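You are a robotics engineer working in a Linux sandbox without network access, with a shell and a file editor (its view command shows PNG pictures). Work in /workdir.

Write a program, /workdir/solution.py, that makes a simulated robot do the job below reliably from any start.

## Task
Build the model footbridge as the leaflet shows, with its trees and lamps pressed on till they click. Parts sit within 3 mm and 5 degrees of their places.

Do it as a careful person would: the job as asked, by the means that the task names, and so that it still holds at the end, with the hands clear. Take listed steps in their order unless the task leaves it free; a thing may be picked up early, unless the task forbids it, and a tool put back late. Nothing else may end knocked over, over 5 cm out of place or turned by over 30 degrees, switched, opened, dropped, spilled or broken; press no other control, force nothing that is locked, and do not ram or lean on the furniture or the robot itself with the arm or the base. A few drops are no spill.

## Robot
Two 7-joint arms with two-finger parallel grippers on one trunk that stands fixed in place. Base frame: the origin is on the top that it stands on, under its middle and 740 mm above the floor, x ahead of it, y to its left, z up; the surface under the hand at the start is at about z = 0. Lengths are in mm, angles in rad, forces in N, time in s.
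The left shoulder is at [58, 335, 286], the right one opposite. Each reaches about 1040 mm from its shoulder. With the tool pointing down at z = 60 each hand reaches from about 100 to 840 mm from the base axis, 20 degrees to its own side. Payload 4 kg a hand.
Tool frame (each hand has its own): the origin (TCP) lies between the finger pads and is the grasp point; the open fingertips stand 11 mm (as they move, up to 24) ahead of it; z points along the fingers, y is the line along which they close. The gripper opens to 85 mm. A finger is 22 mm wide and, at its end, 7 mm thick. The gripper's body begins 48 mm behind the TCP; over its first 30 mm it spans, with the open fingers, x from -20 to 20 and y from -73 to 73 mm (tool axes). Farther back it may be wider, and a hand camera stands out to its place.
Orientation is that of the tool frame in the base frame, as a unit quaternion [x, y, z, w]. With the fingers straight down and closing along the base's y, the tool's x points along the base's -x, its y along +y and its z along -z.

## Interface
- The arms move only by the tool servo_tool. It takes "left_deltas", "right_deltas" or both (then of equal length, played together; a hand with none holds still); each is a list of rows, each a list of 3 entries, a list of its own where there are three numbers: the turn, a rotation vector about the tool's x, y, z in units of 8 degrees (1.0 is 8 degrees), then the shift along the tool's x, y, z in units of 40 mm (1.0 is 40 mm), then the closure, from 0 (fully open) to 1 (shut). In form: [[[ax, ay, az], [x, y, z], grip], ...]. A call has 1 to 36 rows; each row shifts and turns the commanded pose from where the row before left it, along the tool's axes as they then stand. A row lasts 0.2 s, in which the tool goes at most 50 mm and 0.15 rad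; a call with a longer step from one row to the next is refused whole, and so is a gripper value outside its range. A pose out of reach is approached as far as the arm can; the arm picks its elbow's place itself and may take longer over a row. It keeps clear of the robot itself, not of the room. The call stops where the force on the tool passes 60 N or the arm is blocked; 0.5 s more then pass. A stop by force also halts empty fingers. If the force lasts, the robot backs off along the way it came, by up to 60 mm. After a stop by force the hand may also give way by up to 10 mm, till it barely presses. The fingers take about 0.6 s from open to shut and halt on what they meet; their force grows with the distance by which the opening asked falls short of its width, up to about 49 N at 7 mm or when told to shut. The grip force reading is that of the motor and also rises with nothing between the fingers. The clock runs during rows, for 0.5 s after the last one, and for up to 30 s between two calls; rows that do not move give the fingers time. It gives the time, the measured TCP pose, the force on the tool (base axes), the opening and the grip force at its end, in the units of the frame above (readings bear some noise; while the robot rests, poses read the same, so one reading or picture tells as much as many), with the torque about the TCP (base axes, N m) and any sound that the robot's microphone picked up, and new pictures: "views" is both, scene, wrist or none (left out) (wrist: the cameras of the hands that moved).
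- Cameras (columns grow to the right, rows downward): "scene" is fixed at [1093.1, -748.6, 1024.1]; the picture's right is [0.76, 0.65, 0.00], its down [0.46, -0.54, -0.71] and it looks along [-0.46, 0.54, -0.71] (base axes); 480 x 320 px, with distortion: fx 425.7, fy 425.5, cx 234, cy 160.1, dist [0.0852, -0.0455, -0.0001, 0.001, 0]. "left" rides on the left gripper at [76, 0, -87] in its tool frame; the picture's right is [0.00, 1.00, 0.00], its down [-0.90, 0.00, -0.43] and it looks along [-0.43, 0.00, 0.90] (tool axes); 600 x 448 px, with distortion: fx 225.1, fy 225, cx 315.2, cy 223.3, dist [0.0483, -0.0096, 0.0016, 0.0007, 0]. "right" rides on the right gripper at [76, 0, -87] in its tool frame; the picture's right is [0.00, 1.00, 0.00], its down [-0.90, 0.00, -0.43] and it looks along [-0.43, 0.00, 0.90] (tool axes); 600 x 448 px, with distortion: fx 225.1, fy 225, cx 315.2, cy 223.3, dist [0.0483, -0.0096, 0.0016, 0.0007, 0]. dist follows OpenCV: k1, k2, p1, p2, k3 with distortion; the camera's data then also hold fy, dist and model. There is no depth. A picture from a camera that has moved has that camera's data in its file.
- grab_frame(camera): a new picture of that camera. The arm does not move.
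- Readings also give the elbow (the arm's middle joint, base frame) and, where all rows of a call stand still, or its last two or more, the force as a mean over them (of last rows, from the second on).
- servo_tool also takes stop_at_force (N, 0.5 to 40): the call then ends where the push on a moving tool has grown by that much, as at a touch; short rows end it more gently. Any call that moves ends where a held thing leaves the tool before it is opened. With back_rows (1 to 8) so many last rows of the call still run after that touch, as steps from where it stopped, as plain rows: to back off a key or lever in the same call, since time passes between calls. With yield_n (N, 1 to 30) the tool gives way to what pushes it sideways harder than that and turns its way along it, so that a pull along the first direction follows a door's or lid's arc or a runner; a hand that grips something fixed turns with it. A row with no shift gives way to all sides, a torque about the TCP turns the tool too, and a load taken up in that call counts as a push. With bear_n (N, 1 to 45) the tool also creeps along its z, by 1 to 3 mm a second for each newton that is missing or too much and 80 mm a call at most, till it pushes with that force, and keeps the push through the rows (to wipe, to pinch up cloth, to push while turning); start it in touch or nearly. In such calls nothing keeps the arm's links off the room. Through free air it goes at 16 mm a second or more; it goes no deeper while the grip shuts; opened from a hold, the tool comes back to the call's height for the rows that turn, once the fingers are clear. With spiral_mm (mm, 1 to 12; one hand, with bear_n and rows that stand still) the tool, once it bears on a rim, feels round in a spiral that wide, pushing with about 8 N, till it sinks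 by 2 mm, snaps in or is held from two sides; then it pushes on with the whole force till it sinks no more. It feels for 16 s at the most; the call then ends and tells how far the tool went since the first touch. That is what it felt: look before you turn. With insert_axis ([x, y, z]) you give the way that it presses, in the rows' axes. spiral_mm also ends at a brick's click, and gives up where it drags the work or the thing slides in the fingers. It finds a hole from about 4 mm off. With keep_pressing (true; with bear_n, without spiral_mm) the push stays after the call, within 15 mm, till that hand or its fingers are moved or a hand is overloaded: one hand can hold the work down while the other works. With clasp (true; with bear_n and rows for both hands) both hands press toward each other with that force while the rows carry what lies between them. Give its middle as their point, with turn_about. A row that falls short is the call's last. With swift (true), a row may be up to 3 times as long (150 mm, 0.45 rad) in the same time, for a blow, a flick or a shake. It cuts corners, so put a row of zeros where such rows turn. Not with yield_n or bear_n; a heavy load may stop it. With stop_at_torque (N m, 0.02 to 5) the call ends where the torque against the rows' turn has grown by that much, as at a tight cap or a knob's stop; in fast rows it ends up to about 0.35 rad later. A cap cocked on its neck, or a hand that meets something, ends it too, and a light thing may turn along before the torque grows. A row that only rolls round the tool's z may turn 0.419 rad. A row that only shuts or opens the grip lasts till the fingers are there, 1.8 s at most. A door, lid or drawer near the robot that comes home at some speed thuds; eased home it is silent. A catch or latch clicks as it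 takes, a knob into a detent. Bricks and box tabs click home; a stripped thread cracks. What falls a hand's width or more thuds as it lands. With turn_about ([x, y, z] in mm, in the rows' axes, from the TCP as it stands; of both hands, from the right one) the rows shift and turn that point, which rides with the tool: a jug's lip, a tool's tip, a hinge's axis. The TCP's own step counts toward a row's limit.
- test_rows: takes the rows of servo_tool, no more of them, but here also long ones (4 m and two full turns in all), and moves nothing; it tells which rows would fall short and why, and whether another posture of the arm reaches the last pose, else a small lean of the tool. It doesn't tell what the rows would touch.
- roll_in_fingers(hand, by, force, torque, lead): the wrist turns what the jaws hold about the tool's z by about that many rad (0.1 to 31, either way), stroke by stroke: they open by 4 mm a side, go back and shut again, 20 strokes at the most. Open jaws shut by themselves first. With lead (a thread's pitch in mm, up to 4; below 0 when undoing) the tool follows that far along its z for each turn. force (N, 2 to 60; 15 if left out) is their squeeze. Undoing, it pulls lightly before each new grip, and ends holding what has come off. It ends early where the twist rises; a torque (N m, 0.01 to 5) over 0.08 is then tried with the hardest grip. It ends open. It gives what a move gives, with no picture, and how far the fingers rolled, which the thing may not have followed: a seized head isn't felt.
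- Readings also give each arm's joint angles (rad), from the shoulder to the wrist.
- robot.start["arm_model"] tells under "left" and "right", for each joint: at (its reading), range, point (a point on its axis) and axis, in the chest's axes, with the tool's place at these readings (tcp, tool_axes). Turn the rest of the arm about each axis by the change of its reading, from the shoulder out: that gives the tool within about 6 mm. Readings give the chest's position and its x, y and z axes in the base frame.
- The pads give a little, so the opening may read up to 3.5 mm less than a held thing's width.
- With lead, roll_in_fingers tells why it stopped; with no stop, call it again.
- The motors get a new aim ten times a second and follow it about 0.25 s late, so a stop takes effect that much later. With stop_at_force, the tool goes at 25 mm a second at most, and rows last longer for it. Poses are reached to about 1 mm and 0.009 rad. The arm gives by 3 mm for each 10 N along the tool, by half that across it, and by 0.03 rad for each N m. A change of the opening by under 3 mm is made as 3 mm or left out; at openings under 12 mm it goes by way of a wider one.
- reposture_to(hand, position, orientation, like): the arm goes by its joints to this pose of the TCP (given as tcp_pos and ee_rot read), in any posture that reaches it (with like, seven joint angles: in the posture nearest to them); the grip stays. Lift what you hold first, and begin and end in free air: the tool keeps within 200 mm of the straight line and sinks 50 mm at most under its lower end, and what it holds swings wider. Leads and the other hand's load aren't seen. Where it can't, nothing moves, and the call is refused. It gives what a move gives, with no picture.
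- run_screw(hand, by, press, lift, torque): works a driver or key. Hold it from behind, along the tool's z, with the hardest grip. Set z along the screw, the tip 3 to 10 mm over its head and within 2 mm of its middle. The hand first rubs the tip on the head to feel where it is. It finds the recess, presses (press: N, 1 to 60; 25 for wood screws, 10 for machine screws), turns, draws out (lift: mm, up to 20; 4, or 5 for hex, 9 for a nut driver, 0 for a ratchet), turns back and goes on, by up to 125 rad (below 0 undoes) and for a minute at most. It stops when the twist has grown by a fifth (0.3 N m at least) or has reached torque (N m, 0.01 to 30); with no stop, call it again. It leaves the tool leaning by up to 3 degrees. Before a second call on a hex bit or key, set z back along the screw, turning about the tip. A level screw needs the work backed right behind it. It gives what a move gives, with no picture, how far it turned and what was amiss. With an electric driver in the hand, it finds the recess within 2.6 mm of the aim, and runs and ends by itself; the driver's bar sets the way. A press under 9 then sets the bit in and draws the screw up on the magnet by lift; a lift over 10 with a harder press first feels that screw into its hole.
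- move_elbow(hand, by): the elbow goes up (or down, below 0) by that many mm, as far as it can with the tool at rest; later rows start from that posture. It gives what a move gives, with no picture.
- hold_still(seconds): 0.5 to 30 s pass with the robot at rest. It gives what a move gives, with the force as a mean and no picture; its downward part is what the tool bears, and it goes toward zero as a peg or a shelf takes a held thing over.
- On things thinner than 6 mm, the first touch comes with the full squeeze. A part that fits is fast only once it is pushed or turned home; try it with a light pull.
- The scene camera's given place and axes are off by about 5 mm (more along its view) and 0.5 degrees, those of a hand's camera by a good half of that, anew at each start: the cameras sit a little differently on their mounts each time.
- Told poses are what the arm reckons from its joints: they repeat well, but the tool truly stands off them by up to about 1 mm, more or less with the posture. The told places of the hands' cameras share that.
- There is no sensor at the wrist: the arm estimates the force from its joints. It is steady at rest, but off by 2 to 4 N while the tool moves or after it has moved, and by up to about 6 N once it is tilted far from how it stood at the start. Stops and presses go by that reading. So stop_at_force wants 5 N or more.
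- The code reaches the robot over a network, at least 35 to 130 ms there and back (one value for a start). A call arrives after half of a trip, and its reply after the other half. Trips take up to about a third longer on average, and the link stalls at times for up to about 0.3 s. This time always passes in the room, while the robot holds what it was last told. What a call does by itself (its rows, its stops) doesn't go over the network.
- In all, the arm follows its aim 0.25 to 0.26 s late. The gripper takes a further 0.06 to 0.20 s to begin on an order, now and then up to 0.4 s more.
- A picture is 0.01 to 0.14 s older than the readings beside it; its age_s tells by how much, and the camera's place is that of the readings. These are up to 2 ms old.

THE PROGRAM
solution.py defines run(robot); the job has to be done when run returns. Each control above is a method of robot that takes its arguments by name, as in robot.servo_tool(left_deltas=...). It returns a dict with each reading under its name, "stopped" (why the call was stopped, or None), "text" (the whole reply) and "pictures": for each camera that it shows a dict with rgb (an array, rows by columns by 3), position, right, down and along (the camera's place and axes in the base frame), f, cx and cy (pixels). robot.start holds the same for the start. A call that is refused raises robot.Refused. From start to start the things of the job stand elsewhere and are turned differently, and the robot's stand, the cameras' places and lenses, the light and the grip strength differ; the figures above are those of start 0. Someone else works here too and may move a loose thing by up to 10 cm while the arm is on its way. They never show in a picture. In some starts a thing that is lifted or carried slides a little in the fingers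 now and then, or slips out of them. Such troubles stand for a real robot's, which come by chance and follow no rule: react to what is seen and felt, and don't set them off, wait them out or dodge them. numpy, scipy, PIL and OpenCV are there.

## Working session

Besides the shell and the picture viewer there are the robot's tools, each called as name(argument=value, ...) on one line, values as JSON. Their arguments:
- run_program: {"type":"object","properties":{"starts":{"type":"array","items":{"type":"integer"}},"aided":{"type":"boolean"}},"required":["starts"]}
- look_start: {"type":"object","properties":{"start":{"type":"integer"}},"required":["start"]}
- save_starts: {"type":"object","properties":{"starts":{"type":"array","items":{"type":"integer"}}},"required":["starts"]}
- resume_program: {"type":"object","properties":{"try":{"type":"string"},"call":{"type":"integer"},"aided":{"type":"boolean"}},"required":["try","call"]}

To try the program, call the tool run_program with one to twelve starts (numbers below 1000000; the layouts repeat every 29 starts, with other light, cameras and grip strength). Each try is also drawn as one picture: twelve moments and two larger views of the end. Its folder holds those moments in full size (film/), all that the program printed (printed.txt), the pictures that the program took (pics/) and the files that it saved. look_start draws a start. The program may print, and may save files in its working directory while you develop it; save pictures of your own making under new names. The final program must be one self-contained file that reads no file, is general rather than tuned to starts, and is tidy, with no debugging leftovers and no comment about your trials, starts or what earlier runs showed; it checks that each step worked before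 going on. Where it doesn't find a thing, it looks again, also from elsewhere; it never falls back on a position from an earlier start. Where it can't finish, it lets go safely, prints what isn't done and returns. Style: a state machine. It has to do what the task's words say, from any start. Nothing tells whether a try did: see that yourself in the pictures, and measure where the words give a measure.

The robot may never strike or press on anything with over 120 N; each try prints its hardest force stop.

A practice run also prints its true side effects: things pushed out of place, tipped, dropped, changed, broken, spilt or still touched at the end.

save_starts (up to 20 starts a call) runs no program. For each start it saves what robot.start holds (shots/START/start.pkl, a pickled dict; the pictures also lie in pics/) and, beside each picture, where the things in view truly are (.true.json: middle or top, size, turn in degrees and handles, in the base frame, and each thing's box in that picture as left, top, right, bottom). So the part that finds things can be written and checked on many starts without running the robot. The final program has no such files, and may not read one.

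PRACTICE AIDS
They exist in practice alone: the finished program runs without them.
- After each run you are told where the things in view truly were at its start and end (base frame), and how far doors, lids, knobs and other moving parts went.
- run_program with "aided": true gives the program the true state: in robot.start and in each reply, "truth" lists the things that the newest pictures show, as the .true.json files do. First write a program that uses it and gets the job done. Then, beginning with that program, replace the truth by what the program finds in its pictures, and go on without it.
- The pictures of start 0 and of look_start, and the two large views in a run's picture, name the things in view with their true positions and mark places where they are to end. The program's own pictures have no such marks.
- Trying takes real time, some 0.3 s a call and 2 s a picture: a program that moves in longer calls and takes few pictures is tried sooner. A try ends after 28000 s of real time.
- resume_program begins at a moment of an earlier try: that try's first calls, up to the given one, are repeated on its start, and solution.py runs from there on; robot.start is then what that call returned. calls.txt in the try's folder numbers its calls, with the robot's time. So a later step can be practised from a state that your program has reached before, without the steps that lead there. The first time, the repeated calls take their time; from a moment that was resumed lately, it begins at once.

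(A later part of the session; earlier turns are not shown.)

View /workdir/pics/a.png

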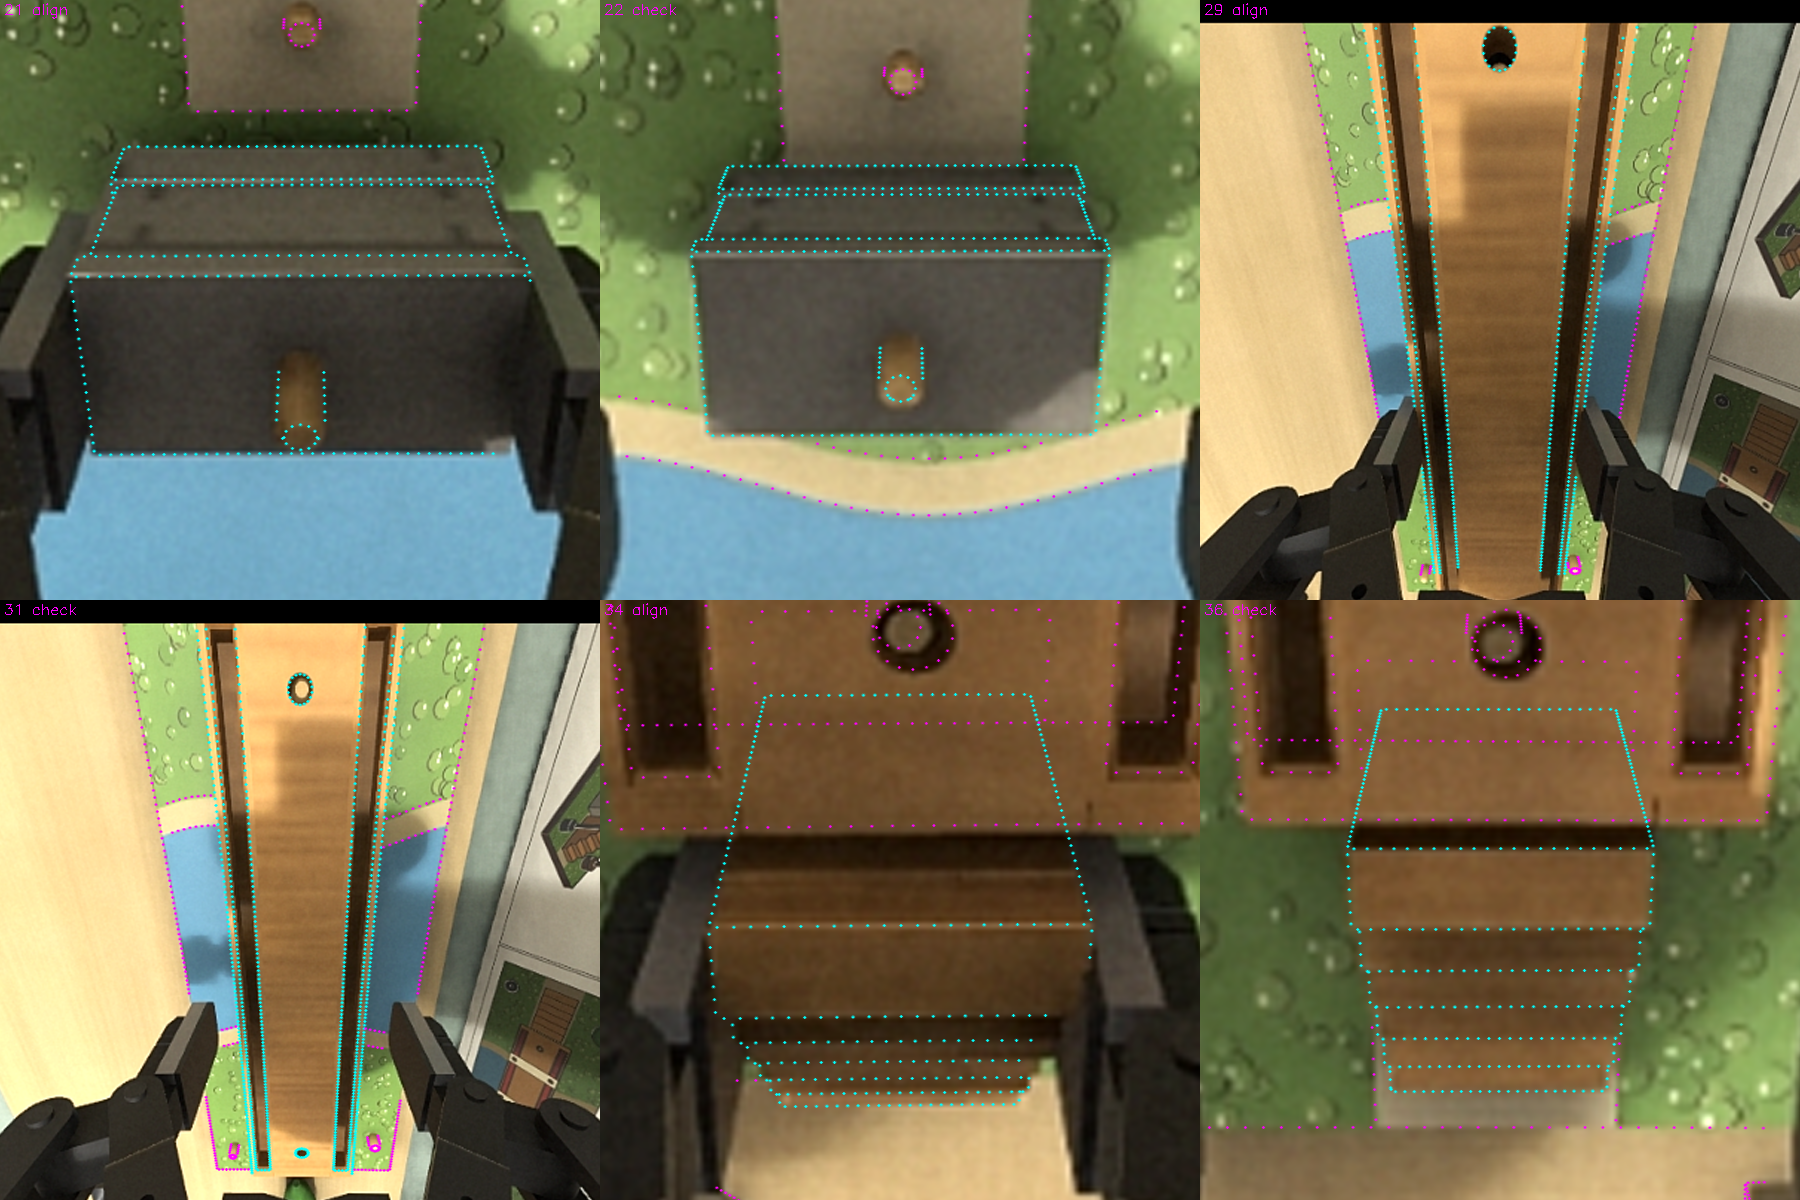

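```bash
cd /workdir && wc -l src/*.py dev/*.py && cat dev/build.sh && cat src/a_geom.py src/b_kit.py
```

```text
   277 src/a_geom.py
   218 src/b_kit.py
   323 src/c_view.py
   291 src/d_find.py
   162 src/e_arm.py
   226 src/f_plan.py
   235 src/g_job.py
    17 dev/ba.py
    27 dev/c1.py
    15 dev/c2.py
    19 dev/c3.py
    14 dev/c4.py
    17 dev/c5.py
    24 dev/e1.py
    52 dev/e2.py
    33 dev/e3.py
    17 dev/e4.py
    68 dev/hooks.py
    40 dev/lib0.py
    47 dev/m1.py
    13 dev/m2.py
    15 dev/m3.py
    58 dev/m4.py
    30 dev/m5.py
    41 dev/meas.py
    17 dev/mont.py
    19 dev/p1.py
    21 dev/r1.py
    20 dev/r2.py
    41 dev/s1.py
    23 dev/s2.py
    17 dev/s3.py
     8 dev/s4.py
    13 dev/s5.py
  2458 total
#!/bin/bash
# build.sh [extra dev files]: concatenates the sources into solution.py
cd /workdir; cat src/*.py "$@" > solution.py; python3 -c "import ast;ast.parse(open('/workdir/solution.py').read())" && wc -l solution.py
import itertools
from enum import Enum, auto
from functools import cached_property, lru_cache

import cv2
import numpy as np
from scipy.spatial import ConvexHull, cKDTree
from scipy.spatial.transform import Rotation

X, Y, Z = np.eye(3)


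# ---------------------------------------------------------------- rigid motions (4 x 4, mm)

def frame(rotation=None, place=(0, 0, 0)):
    pose = np.eye(4)
    if rotation is not None:
        pose[:3, :3] = rotation
    pose[:3, 3] = place
    return pose


def shift(*place):
    return frame(None, place if len(place) == 3 else place[0])


def turn(axis, degrees):
    return frame(Rotation.from_rotvec(np.radians(degrees) * np.asarray(axis, float)).as_matrix())


def twist(vector):
    """The motion made of a rotation vector and a shift."""
    return frame(cv2.Rodrigues(np.array(vector[:3], float))[0], vector[3:])


def rotvec(rotation):
    return Rotation.from_matrix(rotation[:3, :3]).as_rotvec()


def inverse(pose):
    return frame(pose[:3, :3].T, -pose[:3, :3].T @ pose[:3, 3])


def carry(pose, points):
    return np.asarray(points, float) @ pose[:3, :3].T + pose[:3, 3]


def unit(vector):
    vector = np.asarray(vector, float)
    return vector / np.maximum(np.linalg.norm(vector, axis=-1, keepdims=True), 1e-9)


def angle_between(a, b):
    return float(np.degrees(np.arccos(np.clip(unit(a) @ unit(b), -1, 1))))


def heading(vector):
    return float(np.degrees(np.arctan2(vector[1], vector[0])))


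def apart(a, b):
    """Distance (mm) and angle (degrees) between two poses."""
    cosine = (np.sum(a[:3, :3] * b[:3, :3]) - 1) / 2
    return float(np.linalg.norm(a[:3, 3] - b[:3, 3])), float(np.degrees(np.arccos(np.clip(cosine, -1, 1))))


def aligning(a, b):
    """The smallest turn that takes direction a to direction b."""
    axis = np.cross(unit(a), unit(b))
    if np.linalg.norm(axis) < 1e-6:
        axis = np.cross(a, X if abs(unit(a)[0]) < 0.9 else Y)
    return turn(unit(axis), angle_between(a, b))


def turned_in_place(pose, rotation):
    return frame(rotation[:3, :3] @ pose[:3, :3], pose[:3, 3])


# ---------------------------------------------------------------- shapes

class Piece:
    """A convex body of one paint."""

    def __init__(self, corners, paint=None):
        corners = np.asarray(corners, float)
        hull = ConvexHull(corners)
        planes = np.unique(np.round(hull.equations, 5), axis=0)
        self.corners = corners[hull.vertices]
        self.normals, self.offsets = planes[:, :3], planes[:, 3]
        self.facets = np.hstack([corners[hull.simplices].reshape(-1, 9), hull.equations[:, :3]])
        self.middle = (corners.min(0) + corners.max(0)) / 2
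        self.radius = np.linalg.norm(corners - self.middle, axis=1).max()
        self.paint = paint

    def distance(self, points):
        """Distance to the farthest face plane: below zero inside."""
        return (points @ self.normals.T + self.offsets).max(1)

    def hides(self, points, eye, grown):
        """Whether the piece, grown by a margin, lies between each point and the eye."""
        start = points @ self.normals.T + self.offsets - grown
        rate = self.normals @ eye + self.offsets - grown - start
        rate[np.abs(rate) < 1e-9] = 1e-9
        crossing = -start / rate
        enter = np.where(rate < 0, crossing, 0).max(1)
        leave = np.where(rate > 0, crossing, 1).min(1)
        return enter < leave


class Shape:
    """A union of convex pieces, with samples of the edges and faces that show in a picture."""

    def __init__(self, paint=None, step=2.0):
        self.paint, self.step = paint, step
        self.pieces, self.creases, self.lines, self.rings = [], [], [], []

    def painted(self, paint):
        """Sets the paint of the pieces that are added from here on."""
        self.paint = paint
        return self

    def samples(self, a, b):
        count = max(1, int(round(np.linalg.norm(b - a) / self.step)))
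        points = a + np.outer((np.arange(count) + 0.5) / count, b - a)
        return np.hstack([points, np.tile(unit(b - a), (count, 1))])

    def solid(self, corners):
        self.pieces.append(Piece(corners, self.paint))
        return self

    def prism(self, outline, y0, y1, edges=True):
        """A convex outline in x and z, drawn out along y."""
        near = np.array([[x, y0, z] for x, z in outline], float)
        far = near + (y1 - y0) * Y
        for i in range(len(near) if edges else 0):
            self.creases += [self.samples(near[i - 1], near[i]), self.samples(far[i - 1], far[i]),
                             self.samples(near[i], far[i])]
        return self.solid(np.vstack([near, far]))

    def box(self, x0, x1, y0, y1, z0, z1, edges=True):
        return self.prism([(x0, z0), (x1, z0), (x1, z1), (x0, z1)], y0, y1, edges)

    def bar(self, a, b, breadth, thickness):
        """A strut between two points in x and z."""
        a, b = np.array(a, float), np.array(b, float)
        side = unit([a[1] - b[1], b[0] - a[0]]) * breadth / 2
        return self.prism([a - side, b - side, b + side, a + side], -thickness / 2, thickness / 2)

    def lathe(self, profile, x=0.0, y=0.0, rims=(), sides=12):
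        """A convex body of revolution about an upright axis; the profile lists (radius, z)."""
        for (r0, z0), (r1, z1) in zip(profile, profile[1:]):
            count = max(1, int(round(np.hypot(r1 - r0, z1 - z0) / min(self.step, 1.5))))
            outward, upward = unit([z1 - z0, r0 - r1])
            for t in (np.arange(count) + 0.5) / count:
                self.rings.append([x, y, z0 + t * (z1 - z0), r0 + t * (r1 - r0), outward, upward])
        for i in rims:
            self.circle(x, y, profile[i][1], profile[i][0])
        angles = np.arange(sides) * 2 * np.pi / sides
        return self.solid([[x + r * np.cos(a), y + r * np.sin(a), z] for r, z in profile for a in angles])

    def peg(self, x, y, z, radius, height):
        return self.lathe([(radius, z), (radius, z + height - 2), (radius - 1, z + height)], x, y, (2,), 6)

    def circle(self, x, y, z, radius):
        count = max(12, int(2 * np.pi * radius / min(self.step, 1.2)))
        angles = np.arange(count) * 2 * np.pi / count
        cos, sin, zero = np.cos(angles), np.sin(angles), np.zeros(count)
        self.lines.append(np.stack([x + radius * cos, y + radius * sin, z + zero, -sin, cos, zero], 1))
        return self

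    def line(self, corners):
        corners = np.array(corners, float)
        self.lines += [self.samples(a, b) for a, b in zip(corners, corners[1:])]
        return self

    def rectangle(self, x0, x1, y0, y1, z):
        return self.line([(x0, y0, z), (x1, y0, z), (x1, y1, z), (x0, y1, z), (x0, y0, z)])

    def finish(self):
        """Drops the seams between pieces and gathers the samples."""
        self.corners = np.vstack([piece.corners for piece in self.pieces])
        self.normals = np.vstack([piece.normals for piece in self.pieces])
        self.offsets = np.concatenate([piece.offsets for piece in self.pieces])
        self.first_corners = np.cumsum([0] + [len(piece.corners) for piece in self.pieces[:-1]])
        self.first_planes = np.cumsum([0] + [len(piece.offsets) for piece in self.pieces[:-1]])
        self.middle = (self.corners.min(0) + self.corners.max(0)) / 2
        self.radius = np.linalg.norm(self.corners - self.middle, axis=1).max()
        edges = list(self.lines)
        if self.creases:
            creases = np.vstack(self.creases)
            points, along = creases[:, :3], creases[:, 3:]
            first = unit(np.cross(along, [0.31, 0.57, 0.76]))
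            second = np.cross(along, first)
            filled = sum(self.distance(points + 0.1 * (np.cos(a) * first + np.sin(a) * second)) < 0
                         for a in np.arange(16) * np.pi / 8 + 0.05)
            edges.append(creases[(filled < 7) | ((filled > 9) & (filled < 14))])
        edges = np.vstack(edges) if edges else np.zeros((0, 6))
        self.edges = edges[self.distance(edges[:, :3]) > -0.1]
        self.rings = np.array(self.rings).reshape(-1, 6)
        return self

    @cached_property
    def skin(self):
        """Evenly spread points of the painted surface, with their normals and paints."""
        painted = [piece for piece in self.pieces if piece.paint]
        facets = np.vstack([piece.facets for piece in painted])
        paints = np.concatenate([[piece.paint] * len(piece.facets) for piece in painted])
        a, b, c, normals = np.split(facets, 4, 1)
        areas = np.linalg.norm(np.cross(b - a, c - a), axis=1)
        random = np.random.default_rng(0)
        chosen = random.choice(len(areas), 8000, p=areas / areas.sum())
        low, high = np.sort(random.random((2, len(chosen), 1)), 0)
        points = a[chosen] * low + b[chosen] * (high - low) + c[chosen] * (1 - high)
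        outside = self.distance(points + 0.2 * normals[chosen]) > 0.1
        points, chosen = points[outside], chosen[outside]
        marks = np.hstack([points, 0.15 * self.radius * normals[chosen]])
        kept, nearest = [], np.full(len(points), np.inf)
        for _ in range(160):
            kept.append(nearest.argmax())
            nearest = np.minimum(nearest, np.linalg.norm(marks - marks[kept[-1]], axis=1))
        cells = cKDTree(marks[kept]).query(marks)[1]
        middles = [np.mean(marks[cells == i], 0) for i in range(len(kept))]
        kept = cKDTree(marks).query(middles)[1]
        shares = np.bincount(cells) / len(cells)
        return points[kept], normals[chosen[kept]] * shares[:, None], paints[chosen[kept]]

    def distance(self, points):
        return np.maximum.reduceat(points @ self.normals.T + self.offsets, self.first_planes, 1).min(1)

    def parted_from(self, other, pose):
        """For each pair of pieces, how far a face of this shape parts them; pose is the other's in this frame."""
        heights = self.normals @ carry(pose, other.corners).T + self.offsets[:, None]
        return np.maximum.reduceat(np.minimum.reduceat(heights, other.first_corners, 1), self.first_planes, 0)

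    def hides(self, points, eye, grown):
        hidden = np.zeros(len(points), bool)
        rays = unit(points - eye)
        for piece in self.pieces:
            to_piece = piece.middle - eye
            near = ~hidden & (to_piece @ to_piece - (rays @ to_piece) ** 2 < (piece.radius + 2 * abs(grown)) ** 2)
            if near.any():
                hidden[near] = piece.hides(points[near], eye, grown)
        return hidden

    def outline(self, eye):
        """Points and directions of the edges and round flanks that are seen from the eye."""
        found = [self.edges]
        if len(self.rings):
            x, y, z, radius, outward, upward = self.rings.T
            cosine = (radius * outward - upward * (eye[2] - z)) / (outward * np.hypot(eye[0] - x, eye[1] - y) + 1e-9)
            for sign in (-1, 1):
                angle = np.arctan2(eye[1] - y, eye[0] - x) + sign * np.arccos(np.clip(cosine, -1, 1))
                cos, sin = np.cos(angle), np.sin(angle)
                points = np.stack([x + radius * cos, y + radius * sin, z], 1)
                normals = np.stack([outward * cos, outward * sin, upward], 1)
                found.append(np.hstack([points, unit(np.cross(normals, points - eye))])[np.abs(cosine) < 0.98])
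        found = np.vstack(found)
        found = found[~self.hides(found[:, :3], eye, -0.06)]
        return found[:, :3], found[:, 3:]


def gap(shape, pose, others, most=30.0):
    """A lower bound on the distance from a placed shape to other placed shapes, up to a limit."""
    middle, back = carry(pose, shape.middle), inverse(pose)
    for other, other_pose in others:
        if np.linalg.norm(carry(other_pose, other.middle) - middle) < shape.radius + other.radius + most:
            between = back @ other_pose
            parted = shape.parted_from(other, between)
            if parted.min() < most:
                most = min(most, np.maximum(parted, other.parted_from(shape, inverse(between)).T).min())
    return most


def overlap(shape, pose, others):
    """How deep the surface of a placed shape reaches into other placed shapes."""
    points = carry(pose, np.vstack([shape.skin[0], shape.corners]))
    return max([-other.distance(carry(inverse(other_pose), points)).min() for other, other_pose in others] + [0])


# ---------------------------------------------------------------- the hand

def fingertip(width):
    """How far the fingertips stand ahead of the TCP at an opening."""
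    return -33 + np.sqrt(57.5 ** 2 - (width / 2 - 5.7) ** 2)


@lru_cache(maxsize=None)
def gripper_shape(width, whole=False):
    """The fingers and the palm in the tool frame; whole adds the camera and the wrist."""
    shape = Shape()
    half, tip = width / 2, fingertip(width)
    knuckle = 68 - 0.11 * (85 - width), -87 + 0.39 * (85 - width)
    links = [(11, [(half, tip), (half + 7.5, tip), (half + 7.5, tip - 38), (half, tip - 38)]),
             (8, [(half + 7, tip - 3), (half + 13, tip - 20), (half + 15, tip - 48), (half + 2, tip - 48)]),
             (19.5, [(half + 2, tip - 39), (half + 13, tip - 39), (half + 15, tip - 46), (half + 1, tip - 46),
                     (6, -78), (20, -84)]),
             (14, [(half + 8, tip - 42), (half + 31, tip - 46), (half + 33, tip - 54), (half + 8, tip - 54)]),
             (14, [(half + 19, tip - 48), (half + 32, tip - 48), knuckle, (knuckle[0], knuckle[1] - 8), (25, -90)])]
    for (reach, outline), sign in itertools.product(links, (-1, 1)):
        shape.solid([[x, sign * y, z] for x in (-reach, reach) for y, z in outline])
    shape.lathe([(38, -92), (38, -78), (30, -58)])
    if whole:
        shape.lathe([(50, -360), (50, -140), (42, -92)]).box(40, 102, -24, 24, -128, -72, edges=False)
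    return shape.finish()


# ---------------------------------------------------------------- the kit

TABLE_TOP, BOARD_TOP, GROUND = 0.0, 12.0, 28.0
SLOT_DEPTH, TRUSS_PEG = 11.0, 70.0


def table_shape():
    return Shape().box(-1500, 1500, -1500, 1500, -50, 0, edges=False).finish()


def robot_shape():
    """The robot's post and the pedestals of its arms."""
    shape = Shape().lathe([(45, 0), (45, 600)], sides=8)
    for side in (-1, 1):
        shape.lathe([(55, 0), (55, 340)], 60, 330 * side, sides=8)
    return shape.finish()


def board_shape():
    shape = Shape(None, 6.0).box(-400, 400, -160, 160, -12, 0, edges=False).rectangle(-400, 400, -160, 160, 0)
    for x in (-365, -310):
        shape.box(x - 9, x + 9, -42, 82, 0, 9, edges=False)
    for x in (175, 230, 290, 360):
        shape.lathe([(4, 0), (4, 10)], x, -100, sides=6)
    return shape.finish()


def board_look():
    """The board is known by its rim against the table."""
    shape = Shape()
    for side, (paint, reach, z) in itertools.product((-1, 1), (("board", -30, 0), ("table", 30, -12))):
        shape.painted(paint).box(-400, 400, side * 160, side * (160 + reach), z - 0.1, z, edges=False)
        shape.box(side * 400, side * (400 + 2 * reach), -160, 160, z - 0.1, z, edges=False)
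    return shape.finish()


def leaflet_shape():
    """The leaflet on its stand; its origin is the middle of its lower edge, and it faces along x."""
    shape = Shape(None, 6.0).prism([(-195, 0), (3, 0), (-193, 268)], -228, 228, edges=False)
    return shape.line([(-193, -216, 268), (3, -216, 0), (3, 216, 0), (-193, 216, 268)]).finish()


def leaflet_look():
    """The leaflet is known by its lower part against the table."""
    shape, low = Shape("grey"), [(3, 0), (2.9, 0), (-41, 60)]
    shape.prism(low, -216, 216, edges=False).painted("table").box(3, 28, -216, 216, 0, 0.1, edges=False)
    return shape.prism(low, -276, -216, edges=False).prism(low, 216, 276, edges=False).finish()


def baseboard_shape():
    """The baseboard with its pegs and its print; its top is at z = 0."""
    shape = Shape(None, 3.0).box(-200, 200, -70, 70, -14, 0, edges=False).rectangle(-200, 200, -70, 70, 0)
    shape.painted("water").box(-54, 54, -70, 70, -1, 0, edges=False)
    across = np.linspace(-66, 66, 45)
    for end, period, phase in ((-1, 20, 0.64), (1, 20.5, 4.92)):
        for bank in (55.9, 69):
            shape.line([(end * bank + 7.2 * np.sin(y / period + phase), y, 0) for y in across])
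        shape.line([(end * x, y, 0) for x, y in ((200, -20), (120, -20), (120, 20), (200, 20))]).painted("grass")
        for x0, x1, y0, y1 in ((70, 120, -70, 70), (120, 200, -70, -20), (120, 200, 20, 70)):
            shape.box(end * x0, end * x1, y0, y1, -1, 0, edges=False)
        shape.painted(None)
        for x, y, radius, height in ((105, -17, 3, 10), (105, 17, 3, 10), (137, 0, 3, 8), (165, 0, 3, 8),
                                     (160, 53, 4, 10), (170, -53, 3, 10)):
            shape.peg(end * x, y, 0, radius, height)
    return shape.finish()


def pier_shape():
    shape = Shape("grey", 1.5).box(-15, 15, -29, 29, 31.5, 36).box(-14, 14, -28, 28, 11, 31.5)
    shape.box(-15, 15, -29, 29, 0, 11).circle(0, 17, 0, 3.6).circle(0, -17, 0, 3.6)
    return shape.painted(None).peg(0, 0, 36, 3, 12).finish()


def deck_shape():
    shape = Shape("wood").box(-125, 125, -29, 29, 0, 15)
    for side in (-1, 1):
        shape.circle(105 * side, 0, 15, 3.6).circle(105 * side, 0, 0, 3.6)
        shape.rectangle(-119.4, 119.4, 18.2 * side, 26.4 * side, 15)
    return shape.finish()


def stair_shape():
    shape = Shape("wood", 1.5)
    for i in range(6):
        shape.box(10 * i - 30, 30, -17, 17, 8.5 * i, 8.5 * i + 8.5)
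    return shape.circle(20, 0, 0, 3.5).circle(-8, 0, 0, 3.5).finish()


def truss_shape():
    shape = Shape("red").box(-118, 118, -3, 3, 2, 17).box(-83, 83, -3, 3, 67, 76)
    shape.box(-116.5, 116.5, -1.5, 1.5, 0, 2, edges=False)
    for x in (-78, -39, 0, 39, 78):
        shape.bar((x, 16), (x, 68), 4, 4)
    for end in (-1, 1):
        shape.bar((115.5 * end, 13), (81 * end, 70), 6, 5.4)
        for x in (0, 39):
            shape.bar(((x - 1) * end, 14), ((x + 40) * end, 70), 3, 3)
    shape.painted(None)
    for x in (-TRUSS_PEG, 0, TRUSS_PEG):
        shape.peg(x, 0, 76, 2, 10)
    return shape.finish()


def beam_shape():
    shape = Shape("white", 1.0).box(-7, 7, -29, 29, 0, 9)
    for y, z in itertools.product((-22.3, 22.3), (0, 9)):
        shape.circle(0, y, z, 2.6)
    return shape.finish()


def tree_shape():
    shape = Shape("clay", 1.0).lathe([(11, 0), (11, 11), (4.1, 16)], rims=(0, 1)).lathe([(4, 16), (4, 27.5)], sides=6)
    crown = [(5, 27.3), (12.3, 33), (14.7, 41), (15.2, 51), (15.1, 62), (13, 72), (9.4, 81), (3, 90)]
    return shape.painted("leaf").lathe(crown).finish()


def lamp_shape():
    shape = Shape("black", 1.0).lathe([(9, 0), (9, 15.8), (3, 22)], rims=(0, 1))
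    shape.lathe([(2.6, 22), (2.6, 64.3)], sides=6).lathe([(8, 78), (2, 84)], rims=(0,))
    return shape.painted("glass").lathe([(5, 64.3), (7.4, 78)]).finish()


class Kind:
    """A sort of thing: its shape, how it may lie, and where it may be pinched.

    rests lists the directions in its own frame that may point up, the proper one first. A pinch is a point, the
    line of closing, the width there, and a cost; one with a cost of REGRIP or more only serves to stand it up.
    """

    def __init__(self, name, shape, rests=(Z,), symmetry=2, pinches=(), look=None):
        self.name, self.shape, self.pinches, self.look = name, shape, pinches, look or shape
        self.rests = [aligning(np.array(up, float), Z) for up in rests]
        self.is_round = symmetry > 2
        self.twins = [turn(Z, 360 * i / symmetry) for i in range(symmetry)]

    def mismatch(self, a, b):
        """Distance and angle between two poses that show the same as soon as they differ by a symmetry."""
        distance = np.linalg.norm(carry(a, self.shape.middle) - carry(b, self.shape.middle))
        if self.is_round:
            return distance, angle_between(a[:3, 2], b[:3, 2])
        return distance, min(apart(a @ twin, b)[1] for twin in self.twins)

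    def lowest(self, pose):
        return carry(pose, self.shape.corners)[:, 2].min()


REGRIP = 50
TABLE = table_shape()
ROBOT = robot_shape()
LABEL = Shape().box(-386, -274, -156, -138, 0, 0.1, edges=False).finish()
BOARD = Kind("project board", board_shape(), look=board_look())
LEAFLET = Kind("leaflet", leaflet_shape(), symmetry=1, look=leaflet_look())
BASEBOARD = Kind("baseboard", baseboard_shape())
PIER = Kind("pier", pier_shape(), (Z, X, Y), 2, [((0, 0, 24), X, 30, 0), ((0, 0, 24), Y, 58, 12)])
DECK = Kind("deck", deck_shape(), (Z, Y, -Z), 2, [((0, 0, 8.5), Y, 58, 0)])
STAIR = Kind("stair", stair_shape(), (Z, Y, -Y, -X, (0.65, 0, -0.76)), 1,
             [((14, 0, 24), Y, 34, 0), ((19, 0, 28), Y, 34, 6), ((6, 0, 18), Y, 34, 10)]
             + [((5 * i, 0, 8.5 * i + 14.3), X, 60 - 10 * i, REGRIP + abs(i - 2)) for i in range(5)])
TRUSS = Kind("truss", truss_shape(), (Z, Y), 2, [((0, 0, 66), Y, 6, 0)])
BEAM = Kind("cross beam", beam_shape(), (Z, X), 2, [((0, 0, 5), Y, 58, 0), ((0, 0, 5), X, 14, 6)])
TREE = Kind("tree", tree_shape(), (Z, X, (1, 0, 0.09)), 12, [((0, 0, 55), Y, 30, 0)])
LAMP = Kind("lamp", lamp_shape(), (Z, X), 12, [((0, 0, 76), Y, 16, 0), ((0, 0, 14), Y, 18, REGRIP)])


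class Place:
    """Where a part belongs, in the baseboard's frame, and how deep it sinks onto its pegs or into its slot.

    holds lists two points at which other parts carry it, each with the place of that part.
    """

    def __init__(self, kind, pose, depth, holds=()):
        self.kind, self.pose, self.depth, self.holds = kind, pose, depth, holds
        self.part = None
        self.needs_click = kind in (TREE, LAMP)


def leaflet_steps():
    """The places of each step of the leaflet, in its order."""
    ends = (1, -1)
    piers = [Place(PIER, shift(105 * end, 0, 0), 10) for end in ends]
    deck = Place(DECK, shift(0, 0, 36), 12, [(pier, carry(pier.pose, (0, 0, 46))) for pier in piers])
    stairs = [Place(STAIR, shift(157 * end, 0, 0) @ turn(Z, 90 + 90 * end), 8) for end in ends]
    trusses = [Place(TRUSS, shift(0, 22.3 * side, 51 - SLOT_DEPTH), SLOT_DEPTH,
                     [(deck, (100 * end, 22.3 * side, 51)) for end in ends]) for side in ends]
    beams = [Place(BEAM, shift(x, 0, 127 - SLOT_DEPTH), 10,
                   [(truss, carry(truss.pose, (x, 0, 83))) for truss in trusses]) for x in (0, TRUSS_PEG, -TRUSS_PEG)]
    trees = [Place(TREE, shift(160 * end, 53, 0), 10) for end in ends]
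    lamps = [Place(LAMP, shift(170 * end, -53, 0), 10) for end in ends]
    return [piers, [deck], stairs, trusses, beams, trees, lamps]
```

```bash
cd /workdir && cat src/c_view.py
```

```text
# ---------------------------------------------------------------- pictures

# Each paint, lit and shaded, as logarithms of red/green, blue/green and brightness against the lit project board,
# and the spread of its hue.
PAINTS = {
    "board": ((0.0, 0.0, 0.08), (0.01, -0.03, -0.8), 0.032),
    "table": ((-0.21, 0.22, 0.02), (-0.18, 0.18, -0.8), 0.03),
    "water": ((-0.5, 0.46, -0.1), (-0.5, 0.44, -0.8), 0.06),
    "grass": ((-0.31, -0.24, -0.15), (-0.33, -0.26, -0.8), 0.055),
    "path": ((-0.07, 0.1, 0.1), (-0.05, 0.07, -0.3), 0.025),
    "leaf": ((-0.5, -0.39, -0.6), (-0.44, -0.36, -1.5), 0.075),
    "wood": ((0.13, -0.18, 0.0), (0.18, -0.25, -1.5), 0.055),
    "red": ((0.5, 0.12, -0.45), (0.63, 0.0, -1.4), 0.11),
    "clay": ((0.07, 0.09, -0.55), (0.11, 0.03, -1.5), 0.04),
    "grey": ((-0.12, 0.25, 0.35), (-0.03, 0.1, -1.05), 0.035),
    "white": ((-0.12, 0.25, 0.35), (-0.08, 0.14, -0.15), 0.04),
    "black": ((-0.08, 0.21, -1.15), (-0.05, 0.17, -2.4), 0.06),
}


class Mount:
    """How a camera truly sits, compared with its told place, and the hue that the project board has in it."""

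    def __init__(self):
        self.error = np.eye(4)
        self.board_hue = np.array([0.12, -0.3])


class View:
    """One picture with its camera; tool and width tell where the camera's own gripper is."""

    def __init__(self, picture, mount, tool=None, width=None):
        self.rgb = np.asarray(picture["rgb"])[:, :, :3]
        self.mount = mount
        axes = np.stack([picture["right"], picture["down"], picture["along"]], 1)
        left, _, right = np.linalg.svd(axes)
        self.told = frame(left @ right, picture["position"])
        self.focal = np.array([picture["f"], picture.get("fy", picture["f"])], float)
        self.centre = np.array([picture["cx"], picture["cy"]], float)
        self.dist = np.array(picture.get("dist", np.zeros(5)), float)
        self.size = np.array(self.rgb.shape[1::-1])
        self.tool, self.width = tool, width
        smooth = cv2.GaussianBlur(self.rgb.astype(np.float32), (0, 0), 0.6)
        self.tone = smooth @ np.array([[0.35, 1.2, -0.5], [0.45, -1.2, -0.5], [0.2, 0, 1.0]], np.float32)
        self.matrix = np.array([[self.focal[0], 0, self.centre[0]], [0, self.focal[1], self.centre[1]], [0, 0, 1]])

    @property
    def camera(self):
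        return self.told @ self.mount.error

    @property
    def eye(self):
        return self.camera[:3, 3]

    def project(self, points):
        """Pixels of points in the base frame, and whether each lies in the picture."""
        camera = self.camera
        local = (points - camera[:3, 3]) @ camera[:3, :3]
        flat = local[:, :2] / np.maximum(local[:, 2:], 1.0)
        far = np.sum(flat ** 2, 1)
        flat = flat / np.sqrt(np.maximum(far / 3.6, 1))[:, None]
        x, y = flat.T
        r2 = x * x + y * y
        k1, k2, p1, p2, k3 = self.dist
        radial = 1 + r2 * (k1 + r2 * (k2 + r2 * k3))
        pixels = np.stack([x * radial + 2 * p1 * x * y + p2 * (r2 + 2 * x * x),
                           y * radial + p1 * (r2 + 2 * y * y) + 2 * p2 * x * y], 1) * self.focal + self.centre
        inside = (local[:, 2] > 10) & (far < 3.6) & np.all((pixels > 2) & (pixels < self.size - 3), 1)
        return pixels, inside

    def rays(self, pixels):
        return unit(np.hstack([(pixels - self.centre) / self.focal, np.ones((len(pixels), 1))]) @ self.camera[:3, :3].T)

    def on_level(self, pixels, height):
        """Where pixels of the undistorted picture meet a height."""
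        rays = self.rays(pixels)
        return self.eye + rays * ((height - self.eye[2]) / np.minimum(rays[:, 2], -0.02))[:, None]

    def gradient(self, points):
        """Change of the pixel with the point, as an array of 2 x 3 matrices."""
        pixels = self.project(points)[0]
        return np.stack([(self.project(points + 0.05 * axis)[0] - pixels) / 0.05 for axis in (X, Y, Z)], 2)

    def sees(self, points, others=()):
        """Whether points show in the picture, hidden neither by the own gripper nor by other things."""
        seen = self.project(points)[1]
        screens = [(shape, pose, 0.5) for shape, pose in others]
        if self.tool is not None:
            screens.append((gripper_shape(round(self.width)), self.tool, 1.0))
        for shape, pose, grown in screens:
            if seen.any():
                back = inverse(pose)
                seen[seen] = ~shape.hides(carry(back, points[seen]), carry(back, self.eye), grown)
        return seen

    def covered(self, placed, margin=1):
        """The pixels of the undistorted picture that placed shapes cover."""
        mask = np.zeros(self.size[::-1], np.uint8)
        for shape, pose in placed:
            to_pixels = np.eye(4)
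            to_pixels[:3] = self.matrix @ (inverse(self.camera) @ pose)[:3]
            for piece in shape.pieces:
                local = carry(to_pixels, piece.corners)
                if local[:, 2].max() > 5:
                    pixels = local[:, :2] / np.maximum(local[:, 2:], 3)
                    cv2.fillConvexPoly(mask, cv2.convexHull(np.int32(np.round(4 * pixels))), 1, cv2.LINE_8, 2)
        return cv2.dilate(mask, np.ones((2 * margin + 1,) * 2, np.uint8)) > 0

    def outside(self, pose, x0, x1, y0, y1):
        """The pixels of the undistorted picture that miss a rectangle in the x-y plane of a pose."""
        to_plane = np.linalg.inv(self.matrix @ (inverse(self.camera) @ pose)[:3, [0, 1, 3]])
        columns, rows = np.arange(self.size[0]), np.arange(self.size[1])[:, None]
        x, y, w = (a * columns + (b * rows + c) for a, b, c in to_plane)
        return (x < x0 * w) | (x > x1 * w) | (y < y0 * w) | (y > y1 * w)

    @cached_property
    def colours(self):
        """The undistorted picture as hue and brightness against the project board."""
        flat = cv2.undistort(cv2.GaussianBlur(self.rgb.astype(np.float32), (0, 0), 0.6), self.matrix, self.dist)
        logs = np.log(flat + 8)
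        colours = np.stack([logs[..., 0] - logs[..., 1], logs[..., 2] - logs[..., 1], logs.mean(2)], 2)
        bright = colours[::3, ::3][colours[::3, ::3, 2] > 4.5]
        level = 5.27
        for reach in (0.1, 0.07, 0.05, 0.04):
            near = bright[np.linalg.norm(bright[:, :2] - self.mount.board_hue, axis=1) < reach]
            if len(near) > 500:
                self.mount.board_hue, level = near[:, :2].mean(0), np.percentile(near[:, 2], 70)
        return colours - np.float32([*self.mount.board_hue, level])

    @cached_property
    def evidence(self):
        """For each paint, how far each undistorted pixel speaks for it (up to 1) or against it (down to -1)."""
        shares = {}
        for paint, (lit, shaded, spread) in PAINTS.items():
            scale = np.float32([1 / spread, 1 / spread, 1 / 0.15])
            offset, way = (self.colours - np.float32(lit)) * scale, np.float32(np.subtract(shaded, lit)) * scale
            offset -= np.clip(offset @ way / (way @ way), 0, 1)[..., None] * way
            shares[paint] = (1 + np.einsum("ijk,ijk->ij", offset, offset) / 8) ** -5
        total = sum(shares.values()) - np.minimum(shares["grey"], shares["white"]) + 0.003
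        blind = cv2.undistort(np.ones(total.shape, np.float32), self.matrix, self.dist) < 0.99
        blind[[0, -1]] = blind[:, [0, -1]] = True
        if self.tool is not None:
            blind |= self.covered([(gripper_shape(round(self.width)), self.tool)], 5)
        evidence = {}
        for paint, share in shares.items():
            bare = sum(shares[ground] for ground in ("board", "table", "water", "grass", "path") if ground != paint)
            evidence[paint] = np.where(blind, 0, (1.3 * share - 0.7 * bare) / total - 0.3).astype(np.float16)
        return evidence


def sample(image, pixels):
    """Bilinear lookup of an array of pixels whose last axis is column and row."""
    grid = np.asarray(pixels, np.float32).reshape(-1, 2)
    count = len(grid)
    grid = np.vstack([grid, np.zeros((-count % 256 if count else 256, 2), np.float32)]).reshape(-1, 256, 2)
    values = cv2.remap(image, grid, None, cv2.INTER_LINEAR, borderMode=cv2.BORDER_REPLICATE)
    return values.reshape(-1, *image.shape[2:])[:count].reshape(np.shape(pixels)[:-1] + image.shape[2:])


def visible_edges(view, shape, pose, others=()):
    """The shape's edge samples that show in a view: points in its own frame, pixels and pixel normals."""
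    points, along = shape.outline(carry(inverse(pose), view.eye))
    world = carry(pose, points)
    seen = view.sees(world, others)
    points, world, along = points[seen], world[seen], along[seen] @ pose[:3, :3].T
    pixels = view.project(world)[0]
    tangents = view.project(world + 0.1 * along)[0] - pixels
    lengthy = np.abs(np.sum(along * unit(world - view.eye), 1)) < 0.96
    normals = unit(tangents) @ np.array([[0.0, 1.0], [-1.0, 0.0]])
    return points[lengthy], pixels[lengthy], normals[lengthy]


def scan(image, pixels, normals, reach):
    """The picture along each normal, in half pixels, smoothed along the edge."""
    steps = np.arange(-2 * reach - 2, 2 * reach + 3) / 2
    line = pixels[:, None] + steps[None, :, None] * normals[:, None]
    side = (normals @ np.array([[0.0, 1.0], [-1.0, 0.0]]))[:, None]
    return (sample(image, line - side) + sample(image, line) + sample(image, line + side)) / 3, steps


def best_peaks(strength, steps, reach):
    """Offset and height of the peak in each row that is both strong and near."""
    middle = strength[:, 1:-1]
    peak = (middle >= strength[:, :-2]) & (middle > strength[:, 2:])
    merit = np.sqrt(np.maximum(middle, 0)) * peak * np.exp(-0.5 * (steps[1:-1] / (0.8 * reach)) ** 2)
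    row, best = np.arange(len(middle)), merit.argmax(1)
    before, at, after = strength[row, best], strength[row, best + 1], strength[row, best + 2]
    fine = 0.25 * (before - after) / np.minimum(before - 2 * at + after, -1e-9)
    return steps[best + 1] + np.clip(fine, -0.5, 0.5), at * (merit[row, best] > 0)


def match_edges(view, pixels, normals, reach):
    """Offsets along the normals to the picture's edges, and a weight for each."""
    tones, steps = scan(view.tone, pixels, normals, reach)
    strength = np.linalg.norm(tones[:, 2:] - tones[:, :-2], axis=2)
    offsets, height = best_peaks(strength, steps[1:-1], reach)
    contrast = height / (tones[:, :, 0].mean(1) + 40)
    return offsets, contrast ** 2 / (contrast ** 2 + 0.05 ** 2)


class Prior:
    """What is known of a pose beforehand: spreads of turn (degrees) and shift (mm) in the given axes."""

    def __init__(self, pose, degrees, mm, axes=np.eye(3), about=(0, 0, 0)):
        self.pose, self.about = pose, np.array(about, float)
        self.scale = np.zeros((6, 6))
        self.scale[:3, :3] = axes[:3, :3].T / (np.radians(degrees) * np.ones(3))[:, None]
        self.scale[3:, 3:] = axes[:3, :3].T / (mm * np.ones(3))[:, None]

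    def residual(self, pose):
        moved = carry(pose, self.about) - carry(self.pose, self.about)
        return self.scale @ np.concatenate([rotvec(pose[:3, :3] @ self.pose[:3, :3].T), moved])


def fit(views, shape, pose, prior, reaches=(4, 3, 2, 2), others=(), calibrate=False, match=None):
    """Moves a pose till the shape's edges lie on the pictures' edges; with calibrate, the mount moves too."""
    mount_scale = np.diag([1 / 0.01] * 3 + [1 / 4.0] * 3)
    for reach in reaches:
        matches = []
        for view in views:
            points, pixels, normals = visible_edges(view, shape, pose, others)
            if len(points) > 3:
                offsets, weights = (match(view, pose, pixels, normals, reach) if match
                                    else match_edges(view, pixels, normals, reach))
                pull = np.einsum("ni,nij->nj", normals, view.gradient(carry(pose, points)))
                matches.append((view, points, pixels + offsets[:, None] * normals, normals, weights, pull))
        if not matches:
            return pose
        for spread in (0.8 * reach, 0.5 * reach, 0.3 * reach, 0.25 * reach):
            pivot = carry(pose, prior.about)
            system, wanted = np.zeros((12, 12)), np.zeros(12)
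            for view, points, targets, normals, weights, pull in matches:
                world = carry(pose, points)
                misses = np.sum((targets - view.project(world)[0]) * normals, 1)
                rows = np.hstack([np.cross(world - pivot, pull), pull, np.zeros((len(pull), 6))])
                if calibrate:
                    axes = view.camera[:3, :3]
                    rows[:, 6:] = -np.hstack([np.cross(world - view.eye, pull) @ axes, pull @ axes])
                weighted = rows * (weights / (1 + (misses / spread) ** 2) ** 2)[:, None]
                system += weighted.T @ rows
                wanted += weighted.T @ misses
            system[:6, :6] += prior.scale.T @ prior.scale
            wanted[:6] -= prior.scale.T @ prior.residual(pose)
            system[6:, 6:] += mount_scale ** 2
            if calibrate:
                mount = views[0].mount
                wanted[6:] -= mount_scale ** 2 @ np.concatenate([rotvec(mount.error), mount.error[:3, 3]])
            step = np.linalg.solve(system, wanted)
            pose = shift(pivot) @ twist(step[:6]) @ shift(-pivot) @ pose
            if calibrate:
                mount.error = mount.error @ twist(step[6:])
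    return pose


def edge_support(views, shape, pose, others=()):
    """The share of the shape's visible edges that the pictures bear out, and how many millimetres of edge showed."""
    total = count = 0
    for view in views:
        points, pixels, normals = visible_edges(view, shape, pose, others)
        if len(points):
            offsets, weights = match_edges(view, pixels, normals, 2)
            total += np.sum(weights * np.exp(-0.5 * (offsets / 0.7) ** 2))
            count += len(points)
    return total / max(count, 1), count * shape.step


class Palette:
    """Scores poses of a shape by the colours that they cover, in pictures where other things are blanked out."""

    def __init__(self, views, shape, blanks=None):
        points, normals, paints = shape.skin
        self.paints = list(dict.fromkeys(paints[np.isin(paints, list(PAINTS))]))
        kept = np.isin(paints, self.paints)
        self.points = np.float32(np.vstack([points[kept].T, np.ones(kept.sum())]))
        self.faces = np.float32(np.vstack([normals[kept].T, -np.sum(points * normals, 1)[kept]]))
        self.layers = np.array([self.paints.index(paint) for paint in paints[kept]])
        self.views, self.middle, self.by_rim = views, shape.middle, "table" in self.paints
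        self.maps = [np.float32([view.evidence[paint] for paint in self.paints]) for view in views]
        for maps, blank in zip(self.maps, blanks or ()):
            maps[:, blank] = 0

    def lookup(self, index, local, layers):
        """The evidence at points in a camera's axes; their coordinates lie along the second last axis."""
        view, maps = self.views[index], self.maps[index]
        depth = np.maximum(local[..., 2, :], np.float32(1))
        columns, rows = (np.clip(local[..., i, :] / depth * np.float32(view.focal[i]) + np.float32(view.centre[i] + 0.5),
                                 0, view.size[i] - 1).astype(np.int32) for i in (0, 1))
        return maps.ravel().take((layers * view.size[1] + rows) * view.size[0] + columns)

    def scores(self, poses):
        """The summed evidence of each pose; for a thing that is known by its rim, the mean."""
        total, shown = self.sums(poses)
        return total / (shown + 0.05 * len(self.views)) if self.by_rim else total

    def sums(self, poses):
        """For each pose, the evidence summed over the area that it shows, and that area where it isn't blank."""
        total, shown = np.zeros(len(poses)), np.zeros(len(poses))
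        for index, view in enumerate(self.views):
            in_camera = np.float32(inverse(view.camera)[:3] @ poses)
            eyes = np.einsum("nji,nj->ni", poses[:, :3, :3], view.eye - poses[:, :3, 3])
            sight = np.hstack([eyes, np.ones((len(eyes), 1))]) / np.linalg.norm(eyes - self.middle, axis=1)[:, None]
            areas = np.maximum(np.float32(sight) @ self.faces, 0)
            values = self.lookup(index, (in_camera.reshape(-1, 4) @ self.points).reshape(len(poses), 3, -1), self.layers)
            if self.paints == ["white"]:
                areas *= poses[:, 2, :3] @ unit(self.faces[:3].T).T > 0.6
            total += np.sum(values * areas, 1)
            shown += np.sum((values != 0) * areas, 1)
        return total, shown

    def seeds(self, height, random):
        """Points up to a height that have the shape's main paint in most pictures."""
        layer = np.bincount(self.layers).argmax()
        found = []
        for view, maps in zip(self.views, self.maps):
            pixels = np.argwhere(maps[layer] > 0.4)[:, ::-1]
            if len(pixels):
                found.append(view.on_level(random.choice(pixels, 4000), random.uniform(0, height, 4000)))
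        points = np.vstack(found + [np.zeros((0, 3))])
        votes = sum(self.lookup(index, carry(inverse(view.camera), points).T, layer)
                    for index, view in enumerate(self.views))
        return points[votes > 0.4], votes[votes > 0.4]
```

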